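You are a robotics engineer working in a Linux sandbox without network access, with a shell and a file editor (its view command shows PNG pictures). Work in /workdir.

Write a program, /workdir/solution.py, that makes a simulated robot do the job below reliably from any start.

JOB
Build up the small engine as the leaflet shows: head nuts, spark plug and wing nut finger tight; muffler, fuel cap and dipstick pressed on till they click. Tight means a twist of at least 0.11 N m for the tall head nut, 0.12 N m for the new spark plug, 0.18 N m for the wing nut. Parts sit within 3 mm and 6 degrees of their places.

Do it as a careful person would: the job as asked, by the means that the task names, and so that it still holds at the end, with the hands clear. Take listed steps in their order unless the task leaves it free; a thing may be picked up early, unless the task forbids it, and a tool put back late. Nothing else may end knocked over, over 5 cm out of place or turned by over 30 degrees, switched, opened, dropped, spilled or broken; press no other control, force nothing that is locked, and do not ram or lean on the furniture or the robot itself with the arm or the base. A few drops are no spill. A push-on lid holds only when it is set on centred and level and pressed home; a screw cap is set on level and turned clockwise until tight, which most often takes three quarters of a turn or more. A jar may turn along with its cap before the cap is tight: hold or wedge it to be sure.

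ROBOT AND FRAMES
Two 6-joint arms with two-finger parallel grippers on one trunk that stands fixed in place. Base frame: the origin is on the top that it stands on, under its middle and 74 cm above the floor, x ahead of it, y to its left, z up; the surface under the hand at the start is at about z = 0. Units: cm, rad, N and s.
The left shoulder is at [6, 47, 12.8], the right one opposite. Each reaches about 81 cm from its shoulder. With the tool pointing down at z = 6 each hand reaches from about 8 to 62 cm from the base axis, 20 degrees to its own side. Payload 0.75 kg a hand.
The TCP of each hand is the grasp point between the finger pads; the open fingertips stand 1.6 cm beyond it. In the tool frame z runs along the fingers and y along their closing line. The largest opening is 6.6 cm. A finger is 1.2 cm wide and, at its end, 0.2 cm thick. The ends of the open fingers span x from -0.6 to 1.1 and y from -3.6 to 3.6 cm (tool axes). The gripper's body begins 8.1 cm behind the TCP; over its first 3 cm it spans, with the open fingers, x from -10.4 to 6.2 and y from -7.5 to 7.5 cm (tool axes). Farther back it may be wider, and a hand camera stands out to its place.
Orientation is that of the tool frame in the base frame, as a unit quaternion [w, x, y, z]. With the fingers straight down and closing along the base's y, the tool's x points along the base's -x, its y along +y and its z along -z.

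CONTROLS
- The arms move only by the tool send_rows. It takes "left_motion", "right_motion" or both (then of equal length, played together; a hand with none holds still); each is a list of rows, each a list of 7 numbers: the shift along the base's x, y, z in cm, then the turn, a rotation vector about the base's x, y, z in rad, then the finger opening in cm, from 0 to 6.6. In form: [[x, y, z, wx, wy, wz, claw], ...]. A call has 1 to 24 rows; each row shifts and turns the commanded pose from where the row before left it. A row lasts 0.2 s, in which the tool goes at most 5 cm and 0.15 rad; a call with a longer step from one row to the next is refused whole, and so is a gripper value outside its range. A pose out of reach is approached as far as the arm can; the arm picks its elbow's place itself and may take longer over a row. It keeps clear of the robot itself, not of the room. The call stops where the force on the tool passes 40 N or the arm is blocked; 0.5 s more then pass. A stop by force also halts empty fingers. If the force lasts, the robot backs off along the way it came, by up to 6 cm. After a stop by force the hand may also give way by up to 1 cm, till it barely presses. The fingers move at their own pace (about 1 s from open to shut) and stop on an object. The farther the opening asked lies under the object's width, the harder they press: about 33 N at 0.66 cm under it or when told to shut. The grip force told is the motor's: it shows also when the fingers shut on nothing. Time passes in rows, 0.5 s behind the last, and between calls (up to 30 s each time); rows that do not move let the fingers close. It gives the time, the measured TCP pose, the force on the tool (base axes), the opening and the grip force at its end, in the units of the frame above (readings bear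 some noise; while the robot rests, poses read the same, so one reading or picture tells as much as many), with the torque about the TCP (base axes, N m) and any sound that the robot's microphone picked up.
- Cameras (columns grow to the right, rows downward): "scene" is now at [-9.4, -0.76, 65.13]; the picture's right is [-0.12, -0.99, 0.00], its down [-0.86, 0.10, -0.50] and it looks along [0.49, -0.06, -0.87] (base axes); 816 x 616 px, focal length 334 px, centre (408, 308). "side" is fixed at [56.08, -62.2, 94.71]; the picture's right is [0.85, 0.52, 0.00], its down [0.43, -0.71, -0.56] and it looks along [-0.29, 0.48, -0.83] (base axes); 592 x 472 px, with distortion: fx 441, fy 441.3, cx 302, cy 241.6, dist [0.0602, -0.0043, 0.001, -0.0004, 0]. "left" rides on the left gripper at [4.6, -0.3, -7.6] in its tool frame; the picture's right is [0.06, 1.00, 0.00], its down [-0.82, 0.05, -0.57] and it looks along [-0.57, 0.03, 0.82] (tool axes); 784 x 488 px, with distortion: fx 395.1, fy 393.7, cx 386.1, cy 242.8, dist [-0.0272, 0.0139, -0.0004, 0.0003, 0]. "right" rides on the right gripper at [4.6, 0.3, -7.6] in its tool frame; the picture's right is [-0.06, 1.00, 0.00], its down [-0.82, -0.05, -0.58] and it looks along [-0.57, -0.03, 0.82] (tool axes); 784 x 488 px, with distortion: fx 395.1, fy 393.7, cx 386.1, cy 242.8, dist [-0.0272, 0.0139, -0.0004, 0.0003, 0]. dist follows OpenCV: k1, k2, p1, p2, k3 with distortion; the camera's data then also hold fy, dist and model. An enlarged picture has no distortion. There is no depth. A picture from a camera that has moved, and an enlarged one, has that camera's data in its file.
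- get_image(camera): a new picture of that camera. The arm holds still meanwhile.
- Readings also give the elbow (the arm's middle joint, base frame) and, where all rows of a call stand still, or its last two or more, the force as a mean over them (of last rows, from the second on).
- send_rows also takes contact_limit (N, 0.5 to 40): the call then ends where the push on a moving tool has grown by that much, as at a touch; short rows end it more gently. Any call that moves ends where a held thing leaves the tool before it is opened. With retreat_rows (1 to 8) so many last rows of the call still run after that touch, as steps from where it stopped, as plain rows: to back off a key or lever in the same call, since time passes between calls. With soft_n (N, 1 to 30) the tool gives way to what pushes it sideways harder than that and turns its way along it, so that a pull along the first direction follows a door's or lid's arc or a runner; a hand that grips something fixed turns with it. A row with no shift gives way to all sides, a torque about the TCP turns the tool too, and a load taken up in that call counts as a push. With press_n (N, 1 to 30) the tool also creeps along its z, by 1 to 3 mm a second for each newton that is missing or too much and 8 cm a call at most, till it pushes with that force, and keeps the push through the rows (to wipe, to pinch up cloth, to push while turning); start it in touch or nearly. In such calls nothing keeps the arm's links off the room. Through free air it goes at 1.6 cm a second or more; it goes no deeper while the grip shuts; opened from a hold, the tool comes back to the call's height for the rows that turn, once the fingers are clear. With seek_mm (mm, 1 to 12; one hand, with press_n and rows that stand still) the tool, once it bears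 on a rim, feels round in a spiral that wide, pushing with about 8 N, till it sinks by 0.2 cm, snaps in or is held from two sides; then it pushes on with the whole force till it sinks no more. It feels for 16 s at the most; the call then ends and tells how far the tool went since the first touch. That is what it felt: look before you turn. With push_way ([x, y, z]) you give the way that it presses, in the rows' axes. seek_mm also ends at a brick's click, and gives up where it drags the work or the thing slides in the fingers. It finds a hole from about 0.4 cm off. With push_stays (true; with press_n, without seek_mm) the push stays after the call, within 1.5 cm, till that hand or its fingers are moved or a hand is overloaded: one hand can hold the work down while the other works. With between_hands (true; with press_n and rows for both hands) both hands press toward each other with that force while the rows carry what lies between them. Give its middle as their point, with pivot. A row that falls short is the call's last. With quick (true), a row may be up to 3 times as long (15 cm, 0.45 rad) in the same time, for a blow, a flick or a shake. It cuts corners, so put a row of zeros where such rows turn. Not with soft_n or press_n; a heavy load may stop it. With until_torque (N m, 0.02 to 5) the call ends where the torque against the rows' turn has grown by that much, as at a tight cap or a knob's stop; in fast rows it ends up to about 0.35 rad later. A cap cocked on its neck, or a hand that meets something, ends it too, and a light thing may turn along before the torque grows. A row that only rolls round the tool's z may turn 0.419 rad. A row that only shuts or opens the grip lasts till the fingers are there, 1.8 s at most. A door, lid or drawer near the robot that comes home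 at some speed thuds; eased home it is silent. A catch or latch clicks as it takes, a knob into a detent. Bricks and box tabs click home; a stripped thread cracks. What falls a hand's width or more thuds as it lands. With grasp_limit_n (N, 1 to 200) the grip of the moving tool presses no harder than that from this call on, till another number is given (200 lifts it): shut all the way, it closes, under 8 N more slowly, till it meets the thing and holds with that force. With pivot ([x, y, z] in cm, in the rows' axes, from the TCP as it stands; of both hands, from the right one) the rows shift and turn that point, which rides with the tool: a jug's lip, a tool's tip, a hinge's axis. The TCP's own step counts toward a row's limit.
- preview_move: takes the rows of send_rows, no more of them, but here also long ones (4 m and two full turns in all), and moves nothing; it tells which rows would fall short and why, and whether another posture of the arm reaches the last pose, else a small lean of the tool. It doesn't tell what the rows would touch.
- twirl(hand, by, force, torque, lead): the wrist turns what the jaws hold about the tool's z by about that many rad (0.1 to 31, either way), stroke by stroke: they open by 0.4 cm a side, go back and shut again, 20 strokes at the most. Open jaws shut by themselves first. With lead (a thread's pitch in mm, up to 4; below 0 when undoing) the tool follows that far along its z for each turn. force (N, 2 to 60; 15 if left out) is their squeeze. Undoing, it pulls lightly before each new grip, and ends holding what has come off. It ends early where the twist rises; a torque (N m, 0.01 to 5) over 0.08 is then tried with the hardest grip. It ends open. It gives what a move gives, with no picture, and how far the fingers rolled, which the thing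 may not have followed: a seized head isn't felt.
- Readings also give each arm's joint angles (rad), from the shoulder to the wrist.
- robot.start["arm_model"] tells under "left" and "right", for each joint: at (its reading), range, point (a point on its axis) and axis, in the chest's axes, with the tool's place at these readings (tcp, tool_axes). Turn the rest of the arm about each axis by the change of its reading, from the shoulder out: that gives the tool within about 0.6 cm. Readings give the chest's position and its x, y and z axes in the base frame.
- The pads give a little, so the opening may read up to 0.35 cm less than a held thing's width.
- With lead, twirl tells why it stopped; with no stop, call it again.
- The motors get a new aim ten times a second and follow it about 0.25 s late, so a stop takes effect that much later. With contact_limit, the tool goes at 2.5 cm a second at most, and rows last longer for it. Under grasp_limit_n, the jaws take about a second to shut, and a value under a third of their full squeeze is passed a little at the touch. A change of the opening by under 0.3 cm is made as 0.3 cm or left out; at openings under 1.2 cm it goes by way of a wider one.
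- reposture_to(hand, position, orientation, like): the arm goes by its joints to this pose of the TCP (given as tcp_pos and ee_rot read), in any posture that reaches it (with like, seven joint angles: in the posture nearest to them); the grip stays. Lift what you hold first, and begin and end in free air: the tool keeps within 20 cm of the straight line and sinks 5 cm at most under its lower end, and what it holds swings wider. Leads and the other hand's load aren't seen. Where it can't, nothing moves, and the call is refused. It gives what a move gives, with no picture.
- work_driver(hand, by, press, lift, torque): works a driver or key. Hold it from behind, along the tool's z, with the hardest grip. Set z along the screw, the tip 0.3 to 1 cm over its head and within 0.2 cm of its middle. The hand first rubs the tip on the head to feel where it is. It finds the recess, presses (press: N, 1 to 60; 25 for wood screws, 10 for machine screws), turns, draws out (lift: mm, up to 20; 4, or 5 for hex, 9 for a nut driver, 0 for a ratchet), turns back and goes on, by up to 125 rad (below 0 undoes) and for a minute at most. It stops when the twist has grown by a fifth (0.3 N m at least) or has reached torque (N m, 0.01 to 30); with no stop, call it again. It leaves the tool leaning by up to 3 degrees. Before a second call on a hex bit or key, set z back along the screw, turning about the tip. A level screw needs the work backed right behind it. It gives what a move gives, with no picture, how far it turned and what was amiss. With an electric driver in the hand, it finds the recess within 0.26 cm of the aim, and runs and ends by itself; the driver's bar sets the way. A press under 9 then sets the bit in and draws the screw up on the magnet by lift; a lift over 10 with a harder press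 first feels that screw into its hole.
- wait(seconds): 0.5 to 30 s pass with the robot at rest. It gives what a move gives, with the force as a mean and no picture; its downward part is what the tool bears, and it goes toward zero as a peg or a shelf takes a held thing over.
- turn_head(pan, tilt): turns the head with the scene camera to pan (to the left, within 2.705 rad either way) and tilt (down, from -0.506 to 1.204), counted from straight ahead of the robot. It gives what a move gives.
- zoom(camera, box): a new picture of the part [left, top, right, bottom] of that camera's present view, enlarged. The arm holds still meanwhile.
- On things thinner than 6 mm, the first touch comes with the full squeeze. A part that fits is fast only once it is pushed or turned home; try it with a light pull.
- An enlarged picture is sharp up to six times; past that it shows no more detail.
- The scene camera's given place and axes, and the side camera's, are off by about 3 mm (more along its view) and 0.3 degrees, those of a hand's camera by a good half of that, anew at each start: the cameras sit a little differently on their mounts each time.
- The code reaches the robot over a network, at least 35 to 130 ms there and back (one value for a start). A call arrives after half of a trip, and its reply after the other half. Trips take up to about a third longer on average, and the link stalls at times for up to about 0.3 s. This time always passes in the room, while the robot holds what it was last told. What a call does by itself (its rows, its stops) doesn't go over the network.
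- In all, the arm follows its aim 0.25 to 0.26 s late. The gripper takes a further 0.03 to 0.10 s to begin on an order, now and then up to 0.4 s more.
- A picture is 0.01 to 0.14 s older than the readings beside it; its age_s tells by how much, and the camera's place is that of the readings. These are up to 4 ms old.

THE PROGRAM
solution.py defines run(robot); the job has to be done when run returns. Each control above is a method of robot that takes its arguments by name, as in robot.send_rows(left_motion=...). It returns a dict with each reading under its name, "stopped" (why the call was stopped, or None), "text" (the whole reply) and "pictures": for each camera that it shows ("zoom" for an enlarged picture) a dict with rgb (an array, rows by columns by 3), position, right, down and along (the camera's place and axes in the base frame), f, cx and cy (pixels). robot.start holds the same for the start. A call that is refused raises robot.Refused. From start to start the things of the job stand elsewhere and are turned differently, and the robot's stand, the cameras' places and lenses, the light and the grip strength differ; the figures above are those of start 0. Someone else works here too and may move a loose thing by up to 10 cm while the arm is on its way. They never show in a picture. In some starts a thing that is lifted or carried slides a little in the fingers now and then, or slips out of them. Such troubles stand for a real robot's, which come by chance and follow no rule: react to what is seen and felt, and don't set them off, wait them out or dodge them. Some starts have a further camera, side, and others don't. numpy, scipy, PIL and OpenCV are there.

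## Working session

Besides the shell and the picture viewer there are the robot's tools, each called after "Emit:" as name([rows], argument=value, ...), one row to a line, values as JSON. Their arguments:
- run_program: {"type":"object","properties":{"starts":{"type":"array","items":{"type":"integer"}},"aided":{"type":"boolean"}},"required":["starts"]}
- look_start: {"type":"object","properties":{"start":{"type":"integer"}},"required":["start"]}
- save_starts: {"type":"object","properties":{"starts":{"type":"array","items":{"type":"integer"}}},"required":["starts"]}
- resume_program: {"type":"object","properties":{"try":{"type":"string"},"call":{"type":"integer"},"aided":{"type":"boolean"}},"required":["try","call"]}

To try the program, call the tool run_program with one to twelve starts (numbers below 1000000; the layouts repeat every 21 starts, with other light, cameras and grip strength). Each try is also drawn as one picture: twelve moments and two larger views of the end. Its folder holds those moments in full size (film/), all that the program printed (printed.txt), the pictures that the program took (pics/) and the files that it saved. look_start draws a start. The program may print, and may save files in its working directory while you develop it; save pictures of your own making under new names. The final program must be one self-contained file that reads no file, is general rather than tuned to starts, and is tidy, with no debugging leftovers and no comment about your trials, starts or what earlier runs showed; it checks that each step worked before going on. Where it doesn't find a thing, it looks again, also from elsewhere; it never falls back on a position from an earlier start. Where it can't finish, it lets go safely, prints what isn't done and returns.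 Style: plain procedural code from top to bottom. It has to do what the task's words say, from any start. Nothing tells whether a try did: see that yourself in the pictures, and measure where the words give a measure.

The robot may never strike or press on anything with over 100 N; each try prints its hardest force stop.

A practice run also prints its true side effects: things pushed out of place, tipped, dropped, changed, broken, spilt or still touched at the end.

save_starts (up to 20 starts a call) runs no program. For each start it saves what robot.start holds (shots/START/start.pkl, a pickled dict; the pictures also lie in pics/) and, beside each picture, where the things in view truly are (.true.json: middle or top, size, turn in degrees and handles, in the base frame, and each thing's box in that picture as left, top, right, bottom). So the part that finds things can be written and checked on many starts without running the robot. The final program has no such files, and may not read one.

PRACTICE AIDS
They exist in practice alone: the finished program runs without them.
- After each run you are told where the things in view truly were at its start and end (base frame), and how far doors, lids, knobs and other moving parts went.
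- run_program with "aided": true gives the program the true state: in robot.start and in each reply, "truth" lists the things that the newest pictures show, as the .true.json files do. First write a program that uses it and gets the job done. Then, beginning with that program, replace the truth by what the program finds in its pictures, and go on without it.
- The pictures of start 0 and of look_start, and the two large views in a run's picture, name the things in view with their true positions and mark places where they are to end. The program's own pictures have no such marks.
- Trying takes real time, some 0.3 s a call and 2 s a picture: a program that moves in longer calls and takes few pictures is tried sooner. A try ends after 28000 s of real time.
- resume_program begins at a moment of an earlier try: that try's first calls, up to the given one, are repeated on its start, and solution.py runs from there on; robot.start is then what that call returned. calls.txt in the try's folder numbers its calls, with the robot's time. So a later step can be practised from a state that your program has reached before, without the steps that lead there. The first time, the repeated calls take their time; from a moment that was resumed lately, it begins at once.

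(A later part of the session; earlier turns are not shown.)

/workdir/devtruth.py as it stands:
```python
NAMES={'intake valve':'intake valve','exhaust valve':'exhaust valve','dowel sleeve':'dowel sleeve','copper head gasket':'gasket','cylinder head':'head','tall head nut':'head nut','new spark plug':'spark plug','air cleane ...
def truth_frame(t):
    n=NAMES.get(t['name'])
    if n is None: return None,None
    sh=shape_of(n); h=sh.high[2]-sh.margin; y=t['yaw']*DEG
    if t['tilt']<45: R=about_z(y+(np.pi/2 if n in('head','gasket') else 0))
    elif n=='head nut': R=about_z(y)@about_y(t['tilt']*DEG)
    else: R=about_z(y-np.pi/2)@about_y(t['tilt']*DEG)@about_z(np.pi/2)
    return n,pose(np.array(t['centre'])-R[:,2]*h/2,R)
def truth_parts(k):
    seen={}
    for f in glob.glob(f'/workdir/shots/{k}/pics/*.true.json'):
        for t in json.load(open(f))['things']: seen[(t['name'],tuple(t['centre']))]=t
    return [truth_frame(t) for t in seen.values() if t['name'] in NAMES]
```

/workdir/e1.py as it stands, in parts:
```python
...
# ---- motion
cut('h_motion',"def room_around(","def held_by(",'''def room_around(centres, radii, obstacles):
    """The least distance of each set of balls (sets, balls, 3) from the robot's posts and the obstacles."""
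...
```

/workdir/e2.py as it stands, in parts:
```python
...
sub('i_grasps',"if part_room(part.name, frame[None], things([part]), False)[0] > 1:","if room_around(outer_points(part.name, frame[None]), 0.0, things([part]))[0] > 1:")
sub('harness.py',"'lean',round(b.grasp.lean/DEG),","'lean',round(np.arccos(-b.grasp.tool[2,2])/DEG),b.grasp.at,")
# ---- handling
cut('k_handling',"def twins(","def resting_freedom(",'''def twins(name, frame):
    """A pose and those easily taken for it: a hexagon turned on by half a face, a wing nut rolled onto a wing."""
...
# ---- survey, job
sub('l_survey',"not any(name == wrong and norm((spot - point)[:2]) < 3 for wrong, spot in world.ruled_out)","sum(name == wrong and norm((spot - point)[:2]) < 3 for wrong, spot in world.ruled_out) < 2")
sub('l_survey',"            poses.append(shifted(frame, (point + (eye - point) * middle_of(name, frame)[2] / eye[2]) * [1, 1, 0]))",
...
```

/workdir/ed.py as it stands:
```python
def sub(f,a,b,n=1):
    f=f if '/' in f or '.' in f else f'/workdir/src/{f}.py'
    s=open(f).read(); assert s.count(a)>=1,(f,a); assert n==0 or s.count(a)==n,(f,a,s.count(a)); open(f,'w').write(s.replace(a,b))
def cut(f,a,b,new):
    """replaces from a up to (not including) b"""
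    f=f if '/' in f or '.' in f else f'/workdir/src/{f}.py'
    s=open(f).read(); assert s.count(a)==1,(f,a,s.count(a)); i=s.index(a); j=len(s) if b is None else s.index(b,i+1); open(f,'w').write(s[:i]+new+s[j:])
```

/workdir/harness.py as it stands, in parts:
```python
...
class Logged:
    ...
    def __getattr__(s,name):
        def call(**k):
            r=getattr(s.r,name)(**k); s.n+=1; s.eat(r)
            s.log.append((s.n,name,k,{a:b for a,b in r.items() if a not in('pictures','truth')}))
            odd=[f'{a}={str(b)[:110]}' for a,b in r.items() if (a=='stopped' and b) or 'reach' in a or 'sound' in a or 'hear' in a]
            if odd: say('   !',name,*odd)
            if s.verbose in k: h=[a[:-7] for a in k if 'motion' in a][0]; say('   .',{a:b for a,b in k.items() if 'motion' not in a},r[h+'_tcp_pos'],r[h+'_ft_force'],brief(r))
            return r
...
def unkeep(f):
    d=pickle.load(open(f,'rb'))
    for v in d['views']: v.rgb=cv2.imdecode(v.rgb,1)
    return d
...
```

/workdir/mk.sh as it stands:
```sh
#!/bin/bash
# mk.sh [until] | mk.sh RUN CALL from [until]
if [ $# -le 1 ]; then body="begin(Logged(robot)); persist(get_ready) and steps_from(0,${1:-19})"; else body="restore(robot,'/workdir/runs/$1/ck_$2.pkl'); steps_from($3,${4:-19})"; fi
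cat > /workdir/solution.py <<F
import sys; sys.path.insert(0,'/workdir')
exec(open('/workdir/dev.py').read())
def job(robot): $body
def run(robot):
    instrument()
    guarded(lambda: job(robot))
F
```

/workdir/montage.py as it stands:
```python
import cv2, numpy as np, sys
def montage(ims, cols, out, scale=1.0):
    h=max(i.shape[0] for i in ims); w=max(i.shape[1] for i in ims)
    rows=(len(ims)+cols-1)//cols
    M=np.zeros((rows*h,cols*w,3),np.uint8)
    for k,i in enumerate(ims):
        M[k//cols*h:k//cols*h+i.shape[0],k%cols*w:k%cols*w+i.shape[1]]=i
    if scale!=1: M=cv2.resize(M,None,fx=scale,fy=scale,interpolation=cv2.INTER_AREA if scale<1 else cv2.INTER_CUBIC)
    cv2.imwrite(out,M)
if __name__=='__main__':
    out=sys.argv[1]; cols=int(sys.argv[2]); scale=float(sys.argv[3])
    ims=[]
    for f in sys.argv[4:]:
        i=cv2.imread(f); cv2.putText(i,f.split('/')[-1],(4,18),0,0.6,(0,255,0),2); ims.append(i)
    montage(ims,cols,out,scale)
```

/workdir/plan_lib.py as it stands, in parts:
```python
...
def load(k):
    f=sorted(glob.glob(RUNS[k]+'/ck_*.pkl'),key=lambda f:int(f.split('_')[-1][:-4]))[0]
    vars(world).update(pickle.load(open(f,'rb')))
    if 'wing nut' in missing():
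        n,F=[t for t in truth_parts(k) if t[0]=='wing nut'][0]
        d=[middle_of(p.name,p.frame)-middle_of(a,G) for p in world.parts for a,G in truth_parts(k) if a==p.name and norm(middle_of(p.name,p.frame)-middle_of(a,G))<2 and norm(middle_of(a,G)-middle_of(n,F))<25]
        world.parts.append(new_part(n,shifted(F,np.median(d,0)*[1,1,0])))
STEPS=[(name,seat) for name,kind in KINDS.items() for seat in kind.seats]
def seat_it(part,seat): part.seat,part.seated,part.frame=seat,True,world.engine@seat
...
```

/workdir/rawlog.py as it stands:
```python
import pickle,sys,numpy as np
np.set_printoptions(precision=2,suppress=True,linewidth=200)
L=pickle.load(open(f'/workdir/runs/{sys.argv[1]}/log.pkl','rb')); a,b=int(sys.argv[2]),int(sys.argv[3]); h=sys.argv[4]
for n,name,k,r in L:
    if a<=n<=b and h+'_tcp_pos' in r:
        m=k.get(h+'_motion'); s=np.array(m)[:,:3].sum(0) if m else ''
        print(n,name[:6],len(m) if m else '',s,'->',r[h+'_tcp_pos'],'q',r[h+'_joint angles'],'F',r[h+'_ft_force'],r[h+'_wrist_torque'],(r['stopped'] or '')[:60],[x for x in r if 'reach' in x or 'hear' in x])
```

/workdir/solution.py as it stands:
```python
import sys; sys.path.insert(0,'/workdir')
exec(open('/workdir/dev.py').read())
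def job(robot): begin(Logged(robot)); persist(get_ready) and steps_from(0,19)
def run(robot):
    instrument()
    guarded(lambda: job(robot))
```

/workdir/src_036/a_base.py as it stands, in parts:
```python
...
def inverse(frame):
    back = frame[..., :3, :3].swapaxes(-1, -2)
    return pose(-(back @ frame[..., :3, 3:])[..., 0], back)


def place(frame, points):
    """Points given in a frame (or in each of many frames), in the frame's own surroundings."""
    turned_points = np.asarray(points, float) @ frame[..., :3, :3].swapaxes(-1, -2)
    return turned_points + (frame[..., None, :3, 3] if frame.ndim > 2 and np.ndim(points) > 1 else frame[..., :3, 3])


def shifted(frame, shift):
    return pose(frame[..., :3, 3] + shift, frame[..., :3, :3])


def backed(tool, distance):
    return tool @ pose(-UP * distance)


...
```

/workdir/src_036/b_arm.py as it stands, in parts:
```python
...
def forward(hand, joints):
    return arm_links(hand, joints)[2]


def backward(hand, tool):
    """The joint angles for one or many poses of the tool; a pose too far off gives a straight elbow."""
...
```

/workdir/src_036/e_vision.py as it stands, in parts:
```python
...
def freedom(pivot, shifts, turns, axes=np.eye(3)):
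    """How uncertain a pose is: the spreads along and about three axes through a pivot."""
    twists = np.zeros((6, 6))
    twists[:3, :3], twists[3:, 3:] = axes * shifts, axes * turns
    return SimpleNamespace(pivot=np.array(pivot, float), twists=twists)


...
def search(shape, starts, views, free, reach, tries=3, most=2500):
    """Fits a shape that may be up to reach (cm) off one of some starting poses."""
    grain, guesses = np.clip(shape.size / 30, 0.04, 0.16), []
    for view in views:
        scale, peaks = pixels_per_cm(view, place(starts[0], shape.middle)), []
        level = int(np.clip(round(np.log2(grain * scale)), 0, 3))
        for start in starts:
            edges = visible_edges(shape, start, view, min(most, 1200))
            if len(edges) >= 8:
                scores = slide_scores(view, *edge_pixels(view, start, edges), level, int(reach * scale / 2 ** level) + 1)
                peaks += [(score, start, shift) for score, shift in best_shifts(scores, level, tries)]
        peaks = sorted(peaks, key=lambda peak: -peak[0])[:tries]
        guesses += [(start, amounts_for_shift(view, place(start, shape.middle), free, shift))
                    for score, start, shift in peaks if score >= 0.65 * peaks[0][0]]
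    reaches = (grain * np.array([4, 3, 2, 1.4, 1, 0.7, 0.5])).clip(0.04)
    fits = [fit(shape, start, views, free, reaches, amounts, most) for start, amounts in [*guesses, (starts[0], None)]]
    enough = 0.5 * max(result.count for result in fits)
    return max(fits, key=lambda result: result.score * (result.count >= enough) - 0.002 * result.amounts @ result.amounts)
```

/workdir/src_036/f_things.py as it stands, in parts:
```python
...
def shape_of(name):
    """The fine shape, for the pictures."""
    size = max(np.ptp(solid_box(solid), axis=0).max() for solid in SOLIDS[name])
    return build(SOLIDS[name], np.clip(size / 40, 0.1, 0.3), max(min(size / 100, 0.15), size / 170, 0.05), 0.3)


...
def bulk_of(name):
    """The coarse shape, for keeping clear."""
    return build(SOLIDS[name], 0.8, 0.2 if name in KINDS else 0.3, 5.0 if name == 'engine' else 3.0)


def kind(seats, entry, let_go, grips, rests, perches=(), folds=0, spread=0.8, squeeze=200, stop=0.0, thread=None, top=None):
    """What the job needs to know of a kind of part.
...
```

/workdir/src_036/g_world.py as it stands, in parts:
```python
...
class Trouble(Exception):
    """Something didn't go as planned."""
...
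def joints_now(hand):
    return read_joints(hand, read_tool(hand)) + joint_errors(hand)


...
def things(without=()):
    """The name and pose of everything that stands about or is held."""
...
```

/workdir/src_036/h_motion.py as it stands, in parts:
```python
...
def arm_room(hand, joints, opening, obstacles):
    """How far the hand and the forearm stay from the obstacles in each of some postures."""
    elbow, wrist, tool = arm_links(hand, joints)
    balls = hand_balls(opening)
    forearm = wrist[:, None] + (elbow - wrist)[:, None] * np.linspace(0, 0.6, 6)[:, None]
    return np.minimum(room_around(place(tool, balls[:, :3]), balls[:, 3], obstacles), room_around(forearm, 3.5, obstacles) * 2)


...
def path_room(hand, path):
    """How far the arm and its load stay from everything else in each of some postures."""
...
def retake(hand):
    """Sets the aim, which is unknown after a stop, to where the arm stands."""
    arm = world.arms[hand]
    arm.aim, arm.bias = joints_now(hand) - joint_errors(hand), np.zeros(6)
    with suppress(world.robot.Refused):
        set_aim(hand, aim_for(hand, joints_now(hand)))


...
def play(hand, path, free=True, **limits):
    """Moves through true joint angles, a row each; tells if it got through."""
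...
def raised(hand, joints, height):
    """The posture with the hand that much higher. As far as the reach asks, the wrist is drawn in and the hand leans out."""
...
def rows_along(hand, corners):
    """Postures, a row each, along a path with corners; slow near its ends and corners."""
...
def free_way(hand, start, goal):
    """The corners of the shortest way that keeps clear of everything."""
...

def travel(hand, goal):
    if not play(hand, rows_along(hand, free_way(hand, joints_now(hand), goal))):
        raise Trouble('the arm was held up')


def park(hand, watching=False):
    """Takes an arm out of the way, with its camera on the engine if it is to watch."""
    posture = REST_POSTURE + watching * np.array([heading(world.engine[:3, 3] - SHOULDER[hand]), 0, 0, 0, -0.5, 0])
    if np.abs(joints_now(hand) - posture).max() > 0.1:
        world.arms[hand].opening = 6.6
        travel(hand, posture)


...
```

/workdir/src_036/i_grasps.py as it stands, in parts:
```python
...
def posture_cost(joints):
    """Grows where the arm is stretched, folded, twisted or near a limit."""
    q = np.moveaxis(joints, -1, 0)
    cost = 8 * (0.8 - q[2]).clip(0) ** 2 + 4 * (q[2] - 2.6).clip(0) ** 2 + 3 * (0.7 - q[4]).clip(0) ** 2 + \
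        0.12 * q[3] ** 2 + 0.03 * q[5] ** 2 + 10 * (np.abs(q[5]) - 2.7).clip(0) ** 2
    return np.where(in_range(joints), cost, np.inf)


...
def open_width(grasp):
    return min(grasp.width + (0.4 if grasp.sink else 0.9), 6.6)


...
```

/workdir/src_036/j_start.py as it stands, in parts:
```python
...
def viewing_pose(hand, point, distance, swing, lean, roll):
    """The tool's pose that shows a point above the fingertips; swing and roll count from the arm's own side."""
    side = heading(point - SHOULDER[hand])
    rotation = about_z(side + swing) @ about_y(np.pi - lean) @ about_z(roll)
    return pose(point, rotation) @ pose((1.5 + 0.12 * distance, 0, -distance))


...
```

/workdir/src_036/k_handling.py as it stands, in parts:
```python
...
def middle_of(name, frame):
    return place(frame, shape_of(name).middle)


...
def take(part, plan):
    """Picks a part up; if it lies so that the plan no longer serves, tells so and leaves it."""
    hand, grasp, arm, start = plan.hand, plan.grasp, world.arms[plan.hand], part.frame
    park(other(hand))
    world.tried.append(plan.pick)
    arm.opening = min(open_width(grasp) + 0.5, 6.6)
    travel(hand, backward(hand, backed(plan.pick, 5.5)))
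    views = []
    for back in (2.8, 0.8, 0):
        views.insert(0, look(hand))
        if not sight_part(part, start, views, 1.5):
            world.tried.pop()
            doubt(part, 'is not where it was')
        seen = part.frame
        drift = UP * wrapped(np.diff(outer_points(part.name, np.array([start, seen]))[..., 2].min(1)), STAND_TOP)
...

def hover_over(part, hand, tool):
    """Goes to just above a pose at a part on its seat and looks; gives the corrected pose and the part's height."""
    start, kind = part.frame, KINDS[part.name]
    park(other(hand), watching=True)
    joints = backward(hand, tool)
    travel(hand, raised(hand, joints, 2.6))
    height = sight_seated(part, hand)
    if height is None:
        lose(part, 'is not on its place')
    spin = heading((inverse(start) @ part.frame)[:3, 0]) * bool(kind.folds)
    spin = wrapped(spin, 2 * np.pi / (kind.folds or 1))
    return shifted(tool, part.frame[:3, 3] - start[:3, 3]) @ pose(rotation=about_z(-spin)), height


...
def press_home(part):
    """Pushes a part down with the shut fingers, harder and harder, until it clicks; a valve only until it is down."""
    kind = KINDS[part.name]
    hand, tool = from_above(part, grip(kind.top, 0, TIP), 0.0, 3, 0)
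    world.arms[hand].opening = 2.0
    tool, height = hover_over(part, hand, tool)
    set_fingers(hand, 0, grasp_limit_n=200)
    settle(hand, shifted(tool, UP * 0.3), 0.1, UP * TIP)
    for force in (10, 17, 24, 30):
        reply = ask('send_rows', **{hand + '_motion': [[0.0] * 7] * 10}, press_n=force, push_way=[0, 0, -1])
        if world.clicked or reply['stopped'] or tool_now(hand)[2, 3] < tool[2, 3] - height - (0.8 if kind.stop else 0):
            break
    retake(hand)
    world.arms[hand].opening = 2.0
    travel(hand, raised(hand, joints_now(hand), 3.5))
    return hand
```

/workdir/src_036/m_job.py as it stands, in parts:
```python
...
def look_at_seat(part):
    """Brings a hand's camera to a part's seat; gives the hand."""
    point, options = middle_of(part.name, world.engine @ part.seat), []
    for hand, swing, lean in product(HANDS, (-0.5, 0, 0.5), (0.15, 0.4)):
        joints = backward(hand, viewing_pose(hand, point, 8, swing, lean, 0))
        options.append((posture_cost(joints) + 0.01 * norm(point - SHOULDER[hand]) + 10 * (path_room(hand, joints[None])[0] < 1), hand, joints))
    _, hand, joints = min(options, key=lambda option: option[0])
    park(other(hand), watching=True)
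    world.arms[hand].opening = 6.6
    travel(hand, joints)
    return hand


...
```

```bash
cd /workdir; python3 - <<'E'
s=open('harness.py').read()
s=s.replace("if (a=='stopped' and b) or 'reach' in a or","if (a=='stopped' and b) or 'out of reach' in a or")
open('harness.py','w').write(s)
E
cat > odd <<'E'
#!/bin/bash
# odd RUN: anything unusual
for d in /workdir/runs/$1_start*; do echo "== ${d##*_} done $(grep -c 'checkpoint done' $d/log.txt) snaps $(grep -c 'heard=snap' $d/log.txt)"; grep "TROUBLE\|   ! \|Traceback" $d/log.txt | grep -v "preview_move\|heard=snap\|torque grew" | sed 's/; the commanded.*//; s/ (the readings.*//; s/send_rows stopped=stopped//' | cut -c1-170; done
E
chmod +x odd; export SKIP='engine \|^    \|^  File\|preview\|blob\|found with\|checkpoint\|survey:'; ./lg 036_start0 186 215; python3 rawlog.py 036_start0 190 204 right
```

```text
[186|257s] settle 4 calls [0.01 0. -0.05] 0.13
[187|259s] over seat [0.09 0.04 5.75] w=0.46 g=33.5 F=[-1.8, -3.7, 3.4] M=[-0.07, -0.03, 0.0]
[189|260s] settle 2 calls [-0. 0.02 -0.04] 0.17
[189|260s] over seat [-0.02 0.02 5.26] w=0.46 g=32.8 F=[1.4, 3.6, 4.2] M=[-0.18, -0.11, -0.04]
[190|262s] over seat [0.05 -0.01 4.56] w=0.46 g=33.2 F=[0.5, 2.7, 4.8] M=[-0.1, 0.1, -0.05]
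[190|262s] over seat [0.05 -0.01 4.56] w=0.46 g=33.2 F=[0.5, 2.7, 4.8] M=[-0.1, 0.1, -0.05]
[191|263s] fingers (2.76,) w=2.75 g=0.1 F=[-0.8, -0.1, 2.8] M=[-0.09, 0.04, -0.01]
[195|265s] seated exhaust valve None 0.16 n 264 at [-0.03 0.09 4.98] tilt 2.1
[199|268s] seated exhaust valve 0.03 0.62 n 122 at [-0.06 -0.02 0.03] tilt 0.6
[199|268s] truth [(([-0.06, -0.15, -0.02]), 12.5, 116.0, 0)]
[199|268s] STEP dowel sleeve
[200|268s] plan dowel sleeve at [34.8 41.5 -0.] 1.20 left lean 0 [0. 0. 0.85] [-0.2 0.1 2.3 -0. 0.8 0.1] [-1.1 0.4 1.2 0. 1.5 -0.]
[200|268s] plan dowel sleeve at [57.3 13.3 0.] 1.49 left lean 15 [0. 0. 0.85] [-0.6 0.9 0.9 0. 1.1 -0.1] [-1. 0.2 1.5 -0.2 1.2 0.6]
[201|268s] plan dowel sleeve at [34.8 41.5 -0.] 1.20 left lean 0 [0. 0. 0.85] [-0.2 0.1 2.3 -0. 0.8 0.1] [-1.1 0.4 1.2 0. 1.5 -0.]
[202|268s] ! send_rows stopped=stopped in row 3 (right hand): the force on the tool passed its limit at 44 N (the readings are from after the
[203|272s] TROUBLE the arm was held up ['bring:242', 'take:144', 'park:252', 'travel:244']
[205|280s] STEP dowel sleeve
[206|280s] plan dowel sleeve at [34.8 41.5 -0.] 1.20 left lean 0 [0. 0. 0.85] [-0.2 0.1 2.3 -0. 0.8 0.1] [-1.1 0.4 1.2 0. 1.5 -0.]
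[206|280s] plan dowel sleeve at [57.3 13.3 0.] 1.49 left lean 15 [0. 0. 0.85] [-0.6 0.9 0.9 0. 1.1 -0.1] [-1. 0.2 1.5 -0.2 1.2 0.6]
[207|280s] plan dowel sleeve at [34.8 41.5 -0.] 1.20 left lean 0 [0. 0. 0.85] [-0.2 0.1 2.3 -0. 0.8 0.1] [-1.1 0.4 1.2 0. 1.5 -0.]
[209|284s] part dowel sleeve 0.67 n 96 off [-0.19 0.01 -0.07] [0.2 0.1 -0.]
[210|286s] settle 0 calls [0.08 -0.06 -0.02] 0.42
[211|286s] part dowel sleeve 0.65 n 200 off [-0.19 0.01 -0.06] [0.4 -0.2 0.]
190 send_r 4 [ 0.27 -0.12 -0.85] -> [32.47, 0.27, 18.66] q [1.206, 0.274, 0.0, 1.506, -0.555, 0.841, 0.895] F [0.5, 2.7, 4.8] [-0.1, 0.1, -0.05]  []
191 send_r 2 [0. 0. 0.] -> [32.49, 0.19, 18.48] q [1.206, 0.274, 0.0, 1.513, -0.56, 0.834, 0.904] F [-0.8, -0.1, 2.8] [-0.09, 0.04, -0.01]  []
192 send_r 6 [-2.31 -1.31  3.87] -> [30.83, -1.02, 21.41] q [1.232, 0.195, 0.0, 1.531, -0.553, 0.894, 0.899] F [5.4, 12.1, 1.5] [0.14, -0.04, -0.01]  []
196 send_r 9 [ 1.39 -1.67 -1.99] -> [32.49, -1.92, 19.51] q [1.058, 0.442, 0.0, 1.075, -0.049, 1.417, 0.03] F [0.9, 4.9, -15.5] [0.47, -0.71, -1.21]  []
202 send_r 20 [-12.64 -44.86   9.09] -> [32.56, -2.13, 19.59] q [1.054, 0.433, 0.0, 1.087, -0.047, 1.41, 0.04] F [-5.5, -11.5, -5.3] [0.12, -0.01, -0.14] stopped in row 3 (right hand): the force on the tool passed  []
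203 repost   -> [32.6, -2.14, 19.61] q [1.054, 0.433, 0.0, 1.086, -0.051, 1.41, 0.04] F [2.2, 2.4, 0.0] [-0.05, 0.06, 0.08]  []
204 send_r   -> [32.59, -2.14, 19.62] q [1.054, 0.433, 0.0, 1.086, -0.051, 1.41, 0.04] F [2.1, 2.3, 0.9] [-0.02, 0.07, 0.05]  []
```

```bash
cd /workdir; export SKIP='engine \|^    \|^  File\|preview\|blob\|found with\|checkpoint'; ./lg 036_start1 870 925; echo; ./lg 036_start4 1210 1250; echo;  ./lg 036_start4 1035 1050; echo; ./lg 036_start6 1022 1038
```

```text
[873|1170s] settle 7 calls [-0.04 0.12 0.07] 0.32
[874|1170s] part pan 0.69 n 387 off [0.03 -0.01 -0.1] [0.4 -0.8 -0.]
[879|1174s] settle 4 calls [-0.04 0.03 -0.04] 0.14
[880|1174s] part pan 0.70 n 581 off [-0. -0.01 -0.02] [0.1 -0.5 -0.]
[882|1176s] settle 1 calls [-0.04 -0.03 -0.04] 0.32
[883|1177s] fingers (0,) w=5.68 g=33.3 F=[-5.3, -4.7, 0.0] M=[0.0, -0.06, -0.1]
[885|1178s] held pan 0.72 (0.72/0.72) n 177 off [-0.03 -0.05 -0.05] [0.3 -0.1 -0.] w=5.68
[886|1178s] ! send_rows stopped=stopped in row 5 (right hand): the held thing left the tool; the commanded pose is now the measured one
[887|1181s] TROUBLE the arm was held up ['bring:243', 'lower_into:189', 'travel:244']
[888|1184s] STEP pan
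[897|1184s] survey: dipstick[46 -39] element[17 -7] muffler[55 25] fuel cap[18 17] pan[24 -21] lid[35 -35] strainer[50 17] wing nut[37 -27]
[897|1184s] plan pan at [23.6 -20.7 -0.] 0.52 right lean 8 [0. 0. 0.8] [0.9 0.1 2.3 0.2 0.7 -1.] [1. 0.1 1.7 -0. 1.3 0.2]
[899|1198s] part pan 0.83 n 195 off [-0.03 0.06 -0.04] [0. 0. -0.]
[900|1199s] settle 0 calls [0.04 -0.04 -0.05] 0.4
[901|1199s] part pan 0.78 n 389 off [-0.01 0.06 -0.04] [0.2 -0.2 -0.]
[903|1201s] settle 1 calls [-0.01 0.03 -0.04] 0.34
[904|1201s] part pan 0.79 n 583 off [-0. 0.05 -0.03] [0.1 -0. -0.]
[905|1202s] settle 0 calls [0.01 0.02 -0.02] 0.14
[906|1203s] fingers (0,) w=5.68 g=32.9 F=[3.1, 2.2, 5.1] M=[-0.17, 0.35, 0.13]
[908|1205s] held pan 0.79 (0.79/0.81) n 176 off [-0.02 0.05 -0.06] [-0. -0. 0.] w=5.68
[913|1212s] held pan 0.69 (0.69/0.70) n 330 off [0.04 -0.03 0.01] [-0.2 0.4 0.] w=5.62
[915|1215s] settle 2 calls [0. 0.07 0.04] 0.27
[918|1215s] held pan 0.71 (0.71/0.71) n 331 off [0.03 0.03 -0.] [-0. 0.1 0.] w=5.62
[921|1218s] settle 3 calls [-0.06 -0.01 -0.] 0.26
[922|1220s] over seat [-0.03 0.04 4.7] w=5.62 g=31.5 F=[6.5, 10.7, 3.0] M=[-0.15, 0.05, -0.07]
[922|1220s] over seat [-0.03 0.04 4.7] w=5.62 g=31.5 F=[6.5, 10.7, 3.0] M=[-0.15, 0.05, -0.07]
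[923|1224s] over seat [-0.01 0.05 0.01] w=5.62 g=31.3 F=[0.4, 1.3, 6.2] M=[-0.12, 0.18, 0.12]
[923|1224s] over seat [-0.01 0.05 0.01] w=5.62 g=31.3 F=[0.4, 1.3, 6.2] M=[-0.12, 0.18, 0.12]
[924|1226s] fingers (6.72,) w=6.6 g=0.1 F=[1.1, 1.5, 0.7] M=[-0.09, 0.11, 0.03]

[1212|1591s] part muffler 0.77 n 111 off [0.28 0.13 0.24] [-0. 0. -0.2]
[1215|1594s] settle 2 calls [0.04 0.01 0.01] 0.11
[1216|1594s] part muffler 0.71 n 207 off [0.25 0.1 0.21] [0. -0. -0.3]
[1217|1595s] settle 0 calls [-0.05 0.01 -0.04] 0.31
[1218|1595s] part muffler 0.75 n 303 off [0.27 0.12 0.24] [-0. 0. -0.2]
[1226|1602s] settle 7 calls [0.03 -0.01 0.35] 0.33
[1226|1602s] TROUBLE the fingers do not get down to the muffler ['bring:242', 'take:169']
[1228|1608s] STEP muffler
[1228|1608s] plan muffler at [55. 21.7 2.2] 2.41 left lean 30 [0. 0. 5.7] [-0.1 1. 0.9 -1. 1.6 1.7] [-0.9 0.5 1. -0.2 1.1 -2.7]
[1230|1614s] part muffler 0.78 n 111 off [0.05 -0.05 0.3] [-0.2 0. -0.1]
[1233|1617s] settle 2 calls [-0.01 -0.02 -0.09] 0.17
[1234|1617s] part muffler 0.55 n 212 off [0.04 -0.02 0.3] [-1.2 0.3 1.1]
[1242|1624s] settle 7 calls [0.06 -0.03 0.19] 0.3
[1243|1624s] part muffler 0.59 n 308 off [0.05 -0.01 0.28] [-0.9 0.2 0.7]
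[1248|1628s] settle 4 calls [-0.01 -0.05 0.03] 0.17
[1249|1630s] fingers (0,) w=4.05 g=33.0 F=[16.0, -0.1, -0.6] M=[-0.11, 0.11, -0.03]

[1039|1397s] roll 0.15/0.15 twist 0.19 w=1.68 [-2.83 -10.61 20.28] 0.5
[1044|1400s] roll 0.15/0.15 twist 0.32 w=1.74 [-2.82 -10.7 20.27] 0.6
[1045|1400s] ! send_rows stopped=stopped in row 1 (right hand): the held thing left the tool; the commanded pose is now the measured one
[1048|1407s] settle 1 calls [0.06 -0.03 -0.16] 0.36

[1025|1458s] roll 0.15/0.15 twist 0.25 w=1.68 [-2.96 -10.46 20.44] 0.7
[1026|1458s] roll 0.08/0.08 twist 0.30 w=1.72 [-2.96 -10.48 20.44] 0.8
[1027|1459s] roll 0.08/0.08 twist 0.28 w=1.72 [-2.96 -10.48 20.44] 0.6
[1028|1460s] roll 0.08/0.08 twist 0.34 w=1.73 [-2.95 -10.51 20.45] 0.6
[1029|1461s] roll 0.08/0.08 twist 0.36 w=1.73 [-2.94 -10.49 20.45] 0.7
[1030|1462s] roll 0.08/0.08 twist 0.27 w=1.67 [-2.94 -10.5 20.44] 0.7
[1031|1462s] ! send_rows stopped=stopped in row 1 (right hand): the held thing left the tool; the commanded pose is now the measured one
[1033|1465s] roll 0.12/0.15 twist 0.71 w=1.9 [-2.92 -10.52 20.37] 0.6
[1038|1468s] seated wing nut -0.04 0.63 n 687 at [0.02 -0.03 -0.05] tilt 0.1
[1038|1468s] truth [(([0.07, -0.09, 0.06]), 20.2, -133.0, 0)]
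[1038|1468s] STEP strainer
```

```bash
cd /workdir; cat t_roll2.py | head -40; python3 t_roll2.py 036_start{0,1,3,4,6,7,8} 2>&1 | cut -c1-200 | head -60
```

```text
import re,glob,numpy as np,sys,pickle
np.set_printoptions(precision=2,suppress=True,linewidth=170)
S=[(-3.0,4.0),(3.6,-4.0),(3.0,4.0),(-3.6,-4.0),(0,-1.2),(-3,-10.5)]
out=[]
for f in sorted(sum((glob.glob(f'runs/{r}_start*/log.txt') for r in sys.argv[1:]),[])):
    cur=[]; L={l[0]:l for l in pickle.load(open(f[:-3]+'pkl','rb'))}
    for l in open(f):
        m=re.search(r'\[(\d+)\|.*roll (\S+)/(\S+) twist (\S+) w=(\S+) \[(.*?)\] (\S+)',l)
        if m:
            p=np.array(m[6].split(),float); d=np.linalg.norm(p[:2]-np.array(S),axis=1); cur.append((int(m[1]),d.argmin(),d.min(),p[2],float(m[4]),float(m[5]),float(m[2]),float(m[7])))
        elif 'seated' in l and cur:
            c=np.array(cur); e=L[int(c[0,0])]; h=[k for k in e[2] if 'motion' in k]; h=h[0][:-7] if h else e[2]['hand']; q=e[3][h+'_joint angles']
            z=c[:,3]+(np.cumsum(c[:,6])*.0199)
            out.append((q[3],f"{f[5:-8]} {int(c[0,0])} seat {int(c[0,1])} q2 {q[3]:.2f} lean {np.median(c[:,7]):.1f} lat {c[:,2].max():.2f} zspread {np.ptp(z):.2f} n {len(c)} sum {c[:,6].sum():.1f} last {c[-1,4]}")); cur=[]
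for q,s in sorted(out): print(s)
```

```bash
cd /workdir; python3 t_roll2.py 036 2>&1 | cut -c1-200 | awk '{print $1,$2,$4,$6,$8,$10,$12,$14,$16,$18}' | sed 's/036_start//' | column -t; grep "roll " runs/036_start6/log.txt | awk -F'[][|]' '$2>960 && $2<1040' | cut -c1-80
```

```text
[967|1337s]   roll 1.68/1.71 twist 0.14 w=1.63 [ -3.03 -10.6   20.53] 0.3
[969|1345s]   roll 3.72/3.74 twist 0.13 w=1.68 [ -2.97 -10.59  20.85] 0.0
[971|1353s]   roll 3.71/3.74 twist 0.13 w=1.63 [ -3.   -10.59  20.81] 0.0
[973|1361s]   roll 3.71/3.74 twist 0.15 w=1.68 [ -2.98 -10.58  20.74] 0.0
[975|1370s]   roll 3.71/3.74 twist 0.12 w=1.67 [ -2.97 -10.59  20.7 ] 0.2
[977|1377s]   roll 3.71/3.74 twist 0.13 w=1.6 [ -3.   -10.58  20.68] 0.2
[979|1385s]   roll 3.73/3.74 twist 0.18 w=1.63 [ -2.87 -10.56  20.71] 0.4
[982|1393s]   roll 3.71/3.73 twist 0.16 w=1.68 [ -3.04 -10.59  20.54] 0.1
[984|1401s]   roll 3.71/3.74 twist 0.13 w=1.65 [ -2.98 -10.6   20.51] 0.3
[986|1409s]   roll 3.72/3.74 twist 0.10 w=1.67 [ -3.   -10.58  20.55] 0.3
[988|1417s]   roll 3.72/3.74 twist 0.16 w=1.65 [ -2.97 -10.59  20.49] 0.5
[990|1423s]   roll 1.01/1.04 twist 0.16 w=1.67 [ -3.02 -10.43  20.48] 0.6
[993|1426s]   roll 0.15/0.15 twist 0.19 w=1.7 [ -3.   -10.43  20.49] 0.7
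[1025|1458s]   roll 0.15/0.15 twist 0.25 w=1.68 [ -2.96 -10.46  20.44] 0.7
[1026|1458s]   roll 0.08/0.08 twist 0.30 w=1.72 [ -2.96 -10.48  20.44] 0.8
[1027|1459s]   roll 0.08/0.08 twist 0.28 w=1.72 [ -2.96 -10.48  20.44] 0.6
[1028|1460s]   roll 0.08/0.08 twist 0.34 w=1.73 [ -2.95 -10.51  20.45] 0.6
[1029|1461s]   roll 0.08/0.08 twist 0.36 w=1.73 [ -2.94 -10.49  20.45] 0.7
[1030|1462s]   roll 0.08/0.08 twist 0.27 w=1.67 [ -2.94 -10.5   20.44] 0.7
[1033|1465s]   roll 0.12/0.15 twist 0.71 w=1.9 [ -2.92 -10.52  20.37] 0.6bash: column: command not found
```

```bash
cd /workdir; python3 t_roll2.py 036 2>&1 | awk '{print $1,"s"$4,$6,"lean",$8,"lat",$10,"zs",$12,"sum",$16,"last",$18}' | sed 's/036_start//' | paste - - ; python3 rawlog.py 036_start6 1024 1034 right | cut -c1-200
```

```text
1 s2 0.47 lean 4.4 lat 0.13 zs 0.68 sum 33.9 last 0.41	7 s1 0.50 lean 4.2 lat 0.20 zs 0.39 sum 33.0 last 0.36
3 s1 0.54 lean 3.4 lat 0.21 zs 0.88 sum 34.0 last 0.31	4 s1 0.54 lean 4.2 lat 0.23 zs 0.35 sum 35.1 last 0.33
0 s1 0.55 lean 5.0 lat 0.09 zs 0.46 sum 34.1 last 0.37	8 s2 0.57 lean 0.6 lat 0.22 zs 0.33 sum 34.2 last 0.5
3 s4 0.60 lean 1.9 lat 0.18 zs 0.51 sum 21.9 last 0.35	7 s4 0.60 lean 0.5 lat 0.12 zs 0.27 sum 22.0 last 0.41
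0 s4 0.62 lean 2.0 lat 0.20 zs 0.22 sum 22.0 last 0.38	6 s1 0.64 lean 1.1 lat 0.25 zs 0.59 sum 34.0 last 0.35
1 s0 0.65 lean 0.8 lat 0.18 zs 0.83 sum 34.5 last 0.46	0 s3 0.73 lean 1.0 lat 0.14 zs 0.57 sum 34.1 last 0.37
7 s3 0.74 lean 0.9 lat 0.16 zs 0.83 sum 33.9 last 0.48	1 s4 0.77 lean 0.3 lat 0.28 zs 0.40 sum 21.4 last 0.38
6 s4 0.79 lean 0.6 lat 0.10 zs 0.31 sum 22.2 last 0.43	1 s1 0.79 lean 0.6 lat 0.28 zs 0.97 sum 34.2 last 0.51
4 s3 0.79 lean 0.5 lat 0.19 zs 0.40 sum 34.4 last 0.36	3 s3 0.80 lean 0.8 lat 0.17 zs 0.37 sum 34.0 last 0.38
0 s2 0.81 lean 0.6 lat 0.15 zs 0.37 sum 34.9 last 0.36	3 s2 0.81 lean 0.8 lat 0.13 zs 0.58 sum 33.9 last 0.35
4 s5 0.86 lean 0.5 lat 0.27 zs 0.49 sum 39.8 last 0.51	4 s4 0.88 lean 0.5 lat 0.24 zs 0.24 sum 21.9 last 0.34
7 s2 0.89 lean 0.2 lat 0.22 zs 0.25 sum 34.0 last 0.45	8 s0 0.92 lean 0.3 lat 0.16 zs 0.10 sum 34.2 last 0.48
6 s3 0.93 lean 0.9 lat 0.25 zs 0.66 sum 34.0 last 0.5	6 s2 1.04 lean 0.9 lat 0.24 zs 0.53 sum 33.9 last 0.39
4 s2 1.05 lean 0.2 lat 0.14 zs 0.17 sum 33.6 last 0.46	0 s0 1.06 lean 0.7 lat 0.19 zs 0.20 sum 34.4 last 0.38
3 s0 1.06 lean 0.9 lat 0.14 zs 0.16 sum 34.1 last 0.3	1 s3 1.10 lean 0.2 lat 0.10 zs 0.50 sum 34.0 last 0.5
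8 s1 1.12 lean 0.6 lat 0.25 zs 0.29 sum 34.2 last 0.49	7 s0 1.13 lean 0.4 lat 0.10 zs 0.27 sum 34.2 last 0.47
8 s4 1.13 lean 0.1 lat 0.14 zs 0.19 sum 22.1 last 0.36	0 s5 1.15 lean 0.3 lat 0.25 zs 0.31 sum 39.7 last 0.45
7 s5 1.16 lean 0.3 lat 0.20 zs 0.45 sum 39.9 last 0.42	3 s5 1.19 lean 0.3 lat 0.31 zs 0.42 sum 40.6 last 0.59
6 s0 1.22 lean 0.6 lat 0.09 zs 0.36 sum 34.0 last 0.39	4 s0 1.27 lean 0.3 lat 0.14 zs 0.23 sum 34.2 last 0.48
6 s5 1.31 lean 0.5 lat 0.14 zs 0.72 sum 40.7 last 0.71	8 s3 1.37 lean 0.5 lat 0.10 zs 0.13 sum 33.9 last 0.47
1 s5 1.38 lean 0.3 lat 0.24 zs 0.40 sum 40.4 last 0.52	8 s5 1.57 lean 0.6 lat 0.17 zs 0.35 sum 40.7 last 0.4
1024 send_r 1 [0. 0. 0.] -> [23.9, -7.61, 21.68] q [1.143, 0.222, 0.0, 1.319, 0.0, 1.559, 0.365] F [-0.6, -1.9, -2.9] [0.17, 0.05, 0.18]  []
1025 send_r 1 [0. 0. 0.] -> [23.92, -7.63, 21.68] q [1.143, 0.222, 0.0, 1.319, 0.0, 1.559, 0.513] F [-2.4, -5.9, -1.0] [0.24, -0.03, 0.25]  []
1026 send_r 1 [0. 0. 0.] -> [23.92, -7.65, 21.68] q [1.143, 0.222, 0.0, 1.319, 0.0, 1.56, 0.592] F [0.3, -2.0, 0.0] [0.19, -0.04, 0.3]  []
1027 send_r 1 [0. 0. 0.] -> [23.92, -7.65, 21.68] q [1.143, 0.222, 0.0, 1.319, 0.002, 1.56, 0.672] F [-0.4, -1.5, 0.8] [0.08, -0.08, 0.28]  []
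1028 send_r 1 [0. 0. 0.] -> [23.93, -7.68, 21.69] q [1.143, 0.223, 0.0, 1.318, 0.0, 1.56, 0.752] F [2.8, 4.8, 4.0] [-0.16, -0.03, 0.34]  []
1029 send_r 1 [0. 0. 0.] -> [23.94, -7.66, 21.69] q [1.143, 0.222, 0.0, 1.319, 0.002, 1.559, 0.829] F [2.0, 3.1, 1.2] [0.14, -0.07, 0.36]  []
1030 send_r 1 [0. 0. 0.] -> [23.94, -7.67, 21.68] q [1.143, 0.222, 0.0, 1.319, 0.0, 1.559, 0.909] F [3.8, 5.6, 2.5] [0.12, -0.02, 0.27]  []
1031 send_r 1 [0. 0. 0.] -> [23.95, -7.67, 21.6] q [1.143, 0.222, 0.0, 1.323, 0.0, 1.555, 0.998] F [-2.1, -6.7, -3.9] [0.2, -0.03, 0.06] stopped in row 1 (right hand): the held thing left the tool; []
1032 repost   -> [23.95, -7.67, 21.6] q [1.143, 0.222, 0.0, 1.323, 0.0, 1.555, 0.998] F [1.1, 2.9, 0.3] [-0.12, 0.01, 0.01]  []
1033 send_r 1 [0. 0. 0.] -> [23.96, -7.69, 21.61] q [1.143, 0.222, 0.0, 1.321, -0.002, 1.557, 1.121] F [1.5, -2.1, 0.3] [-0.02, 0.07, 0.71]  []
1034 send_r 2 [0. 0. 0.] -> [23.94, -7.7, 21.61] q [1.143, 0.222, 0.0, 1.321, -0.002, 1.557, 0.855] F [-0.6, -0.6, -0.6] [-0.08, 0.02, -0.11]  []
```

```bash
cd /workdir; python3 - <<'E'
from ed import *
sub('e_vision',"""    enough = 0.5 * max(result.count for result in fits)
    return max(fits, key=lambda result: result.score * (result.count >= enough) - 0.002 * result.amounts @ result.amounts)""",
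"""    fullest = max(result.count for result in fits) + 1
    return max(fits, key=lambda result: result.score * (result.count / fullest) ** 0.25 - 0.002 * result.amounts @ result.amounts)""")
sub('m_job',"""    for hand, swing, lean in product(HANDS, (-0.5, 0, 0.5), (0.15, 0.4)):
        joints = backward(hand, viewing_pose(hand, point, 8, swing, lean, 0))
        options.append((posture_cost(joints) + 0.01 * norm(point - SHOULDER[hand]) + 10 * (path_room(hand, joints[None])[0] < 1), hand, joints))
    _, hand, joints = min(options, key=lambda option: option[0])
""","""    for hand, distance, swing, lean in product(HANDS, (8, 11, 14), (-0.5, 0, 0.5), (0.15, 0.4)):
        joints = backward(hand, viewing_pose(hand, point, distance, swing, lean, 0))
        tight = path_room(hand, joints[None])[0] < 1.5
        options.append((posture_cost(joints) + 0.01 * norm(point - SHOULDER[hand]) + 0.1 * distance + 100 * tight, hand, joints))
    _, hand, joints = min(options, key=lambda option: option[0])
""")
E
cat > t_g.py <<'E'
from plan_lib import *
import dev
dev.park=lambda *a,**k:None
def tr(hand,j): print('  ',name,hand,j.round(1),round(path_room(hand,j[None])[0],1),round(float(posture_cost(j)),2),round(norm(forward(hand,j)[:3,3]-middle_of(name,p.frame)),1))
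dev.travel=tr
for k in (4,8,6):
    load(k); print(k,world.engine[:2,3])
    for name,seat in STEPS:
        p=[p for p in world.parts if p.name==name and not p.seated][0]; seat_it(p,seat)
        if k==4 or name in('intake valve','muffler','fuel cap','dipstick'): look_at_seat(p)
E
python3 t_g.py; python3 - <<'E'
import sys; sys.path.insert(0,'/workdir')
from dev import *
import glob
d=unkeep(glob.glob('/workdir/runs/036_start0/views/0195_set*')[0])
for v in d['views']: v.things=[(bulk_of(n),f) for n,f in d['things'] if n!='exhaust valve']
seat=d['seat']; name=d['name']; kind=KINDS[name]
free = freedom(middle_of(name, seat), [.04, .04, 0.4], [0.015, 0.015, 0.01])
r=search(shape_of(name),[shifted(seat,UP*h) for h in np.arange(0,kind.entry+.3,.4)],d['views'],free,.3,3); print(r.score,r.count,place(inverse(seat),r.frame[:3,3]))
E
```

```text
4 [32.29  7.12]
   intake valve left [-1.   0.2  1.3 -0.   1.4  0. ] 1.8 0.0 8.4
   exhaust valve left [-0.9  0.3  1.2 -0.1  1.5  0.6] 2.0 0.01 8.4
   dowel sleeve left [-1.   0.   1.5 -0.   1.4  0. ] 3.0 0.0 8.4
   dowel sleeve left [-1.   0.4  1.  -0.   1.6  0. ] 3.0 0.0 8.4
   gasket left [-1.   0.2  1.3 -0.   1.5  0. ] 3.0 0.0 8.4
   head left [-1.   0.2  1.2 -0.   1.6  0. ] 3.0 0.0 8.4
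   head nut left [-1.   0.   1.4 -0.   1.6  0. ] 3.0 0.0 8.4
   head nut left [-1.   0.2  1.3 -0.   1.3  0. ] 3.0 0.0 8.4
   head nut left [-0.9  0.2  1.2 -0.   1.6  0. ] 3.0 0.0 8.4
   head nut left [-1.1  0.3  1.  -0.   1.7  0. ] 3.0 0.0 8.4
   spark plug left [-1.   0.3  1.  -0.   1.7  0. ] 3.0 0.0 8.4
   pan right [ 1.1  0.2  1.3  0.   1.5 -0. ] 3.0 0.0 8.4
   element right [ 1.1  0.2  1.2  0.   1.5 -0. ] 3.0 0.0 8.4
   lid right [ 1.1  0.3  1.1  0.   1.6 -0. ] 3.0 0.0 8.4
   wing nut right [ 1.1  0.3  1.1  0.   1.7 -0. ] 3.0 0.0 8.4
   strainer left [-0.8 -0.1  1.7 -0.   1.4  0. ] 3.0 0.0 8.4
   fuel cap left [-0.8 -0.1  1.7 -0.   1.4  0. ] 3.0 0.0 8.4
   dipstick left [-1.  -0.1  1.9 -0.   1.2  0. ] 2.4 0.0 8.4
   muffler right [ 0.9  0.2  1.3  0.   1.2 -0. ] 1.7 0.0 8.4
8 [31.4  -7.53]
   intake valve right [ 1.   0.   1.6  0.   1.3 -0. ] 2.1 0.0 8.4
   fuel cap left [-1.   0.3  1.2  0.   1.5 -0. ] 3.0 0.0 8.4
   dipstick left [-1.2  0.3  1.3  0.   1.4 -0. ] 2.2 0.0 8.4
   muffler right [ 0.8  0.1  1.5  0.   1.5 -0. ] 2.9 0.0 8.4
6 [26.97  2.64]
   intake valve left [-1.2  0.3  1.3 -0.   1.4  0. ] 2.3 0.0 8.4
   fuel cap left [-1.  -0.1  1.7 -0.   1.4  0. ] 3.0 0.0 8.4
   dipstick left [-1.2 -0.1  1.8 -0.   1.3  0. ] 2.2 0.0 8.4
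   muffler right [ 1.   0.2  1.2  0.   1.5 -0. ] 2.9 0.0 8.4
0.5766555733699907 128 [0.02 0.05 0.11]
```

```bash
cd /workdir; python3 - <<'E'
from ed import *
sub('h_motion','''def travel(hand, goal):
    if not play(hand, rows_along(hand, free_way(hand, joints_now(hand), goal))):
        raise Trouble('the arm was held up')
''','''def travel(hand, goal, opening=None):
    """Goes to a posture by a free way, and sets the fingers as soon as there is room for that."""
    arm, before = world.arms[hand], world.arms[hand].opening
    after = arm.opening = opening or before
    path = rows_along(hand, free_way(hand, joints_now(hand), goal))
    cramped = np.argmax(path_room(hand, path[:10]) > 0.4) if abs(after - before) > 0.3 else 0
    for leg, width in ((path[:cramped], before), (path[cramped:], after)):
        arm.opening = width
        if len(leg) and not play(hand, leg):
            raise Trouble('the arm was held up')
''')
sub('h_motion','''        world.arms[hand].opening = 6.6
        travel(hand, posture)''','''        travel(hand, posture, 6.6)''')
sub('k_handling','''    arm.opening = min(open_width(grasp) + 0.5, 6.6)
    travel(hand, backward(hand, backed(plan.pick, 5.5)))''','''    travel(hand, backward(hand, backed(plan.pick, 5.5)), min(open_width(grasp) + 0.5, 6.6))''')
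sub('k_handling','def hover_over(part, hand, tool):','def hover_over(part, hand, tool, opening):')
sub('k_handling','''    joints = backward(hand, tool)
    travel(hand, raised(hand, joints, 2.6))''','''    travel(hand, raised(hand, backward(hand, tool), 2.6), opening)''')
sub('k_handling','''    arm = world.arms[hand]
    arm.opening = opening
    tool, first = hover_over(part, hand, tool)''','''    arm, (tool, first) = world.arms[hand], hover_over(part, hand, tool, opening)''')
sub('k_handling','''    world.arms[hand].opening = 2.0
    tool, height = hover_over(part, hand, tool)''','''    tool, height = hover_over(part, hand, tool, 2.0)''')
sub('k_handling','''    world.arms[hand].opening = 2.0
    travel(hand, raised(hand, joints_now(hand), 3.5))''','''    travel(hand, raised(hand, joints_now(hand), 3.5), 2.0)''')
sub('l_survey','''        world.arms[hand].opening = 6.6
        travel(hand, joints)''','''        travel(hand, joints, 6.6)''')
sub('m_job','''    world.arms[hand].opening = 6.6
    travel(hand, joints)''','''    travel(hand, joints, 6.6)''')
sub('m_job','''    for hand, distance, swing, lean in product(HANDS, (8, 11, 14), (-0.5, 0, 0.5), (0.15, 0.4)):
        joints = backward(hand, viewing_pose(hand, point, distance, swing, lean, 0))
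        tight = path_room(hand, joints[None])[0] < 1.5
''','''    for hand, distance, swing, lean in product(HANDS, (8, 11, 14), (-0.5, 0, 0.5), (0.15, 0.4)):
        joints = backward(hand, viewing_pose(hand, point, distance, swing, lean, 0))
        tight = arm_room(hand, joints[None], 6.6, things())[0] < 1.5
''')
E
sed -i 's/^def tr(hand,j):/def tr(hand,j,o):/' t_g.py; python3 t_g.py | head -5; grep -n "\.opening" src/*.py | cut -c1-150
```

```text
4 [32.29  7.12]
   intake valve left [-1.   0.2  1.3 -0.   1.4  0. ] 1.8 0.0 8.4
   exhaust valve left [-0.9  0.3  1.2 -0.1  1.5  0.6] 2.0 0.01 8.4
   dowel sleeve left [-1.   0.   1.5 -0.   1.4  0. ] 3.0 0.0 8.4
   dowel sleeve left [-1.   0.4  1.  -0.   1.6  0. ] 3.0 0.0 8.4
src/h_motion.py:60:    opening, obstacles = world.arms[hand].opening if part is None else width_now(hand), things([part])
src/h_motion.py:134:    rows = rows_through(hand, aims_along(hand, path), arm.opening)
src/h_motion.py:148:    world.arms[hand].opening = float(np.clip(opening, 0, 6.6))
src/h_motion.py:149:    ask('send_rows', **{hand + '_motion': [[0.0] * 6 + [world.arms[hand].opening]] * 2}, **limits)
src/h_motion.py:244:    arm, before = world.arms[hand], world.arms[hand].opening
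src/h_motion.py:245:    after = arm.opening = opening or before
src/h_motion.py:249:        arm.opening = width
src/k_handling.py:164:        arm.opening = open_width(grasp)
src/k_handling.py:214:    if width_now(hand) < world.arms[hand].opening - 0.4:  # a finger has caught on something
src/k_handling.py:258:    rows = [[0.0] * 6 + [opening]] * (opening != arm.opening)
src/k_handling.py:264:    arm.aim, arm.opening = arm.aim + angle * np.eye(6)[5], opening
src/k_handling.py:302:    opening, twists = world.arms[hand].opening, []
src/k_handling.py:327:        rest = joints if arm.opening == opening else None
src/m_job.py:84:        if world.arms[hand].opening < width_now(hand) - 0.2:
```

```bash
cd /workdir; ./mk.sh; cp -r src src_037
```

```text
(no output)
```

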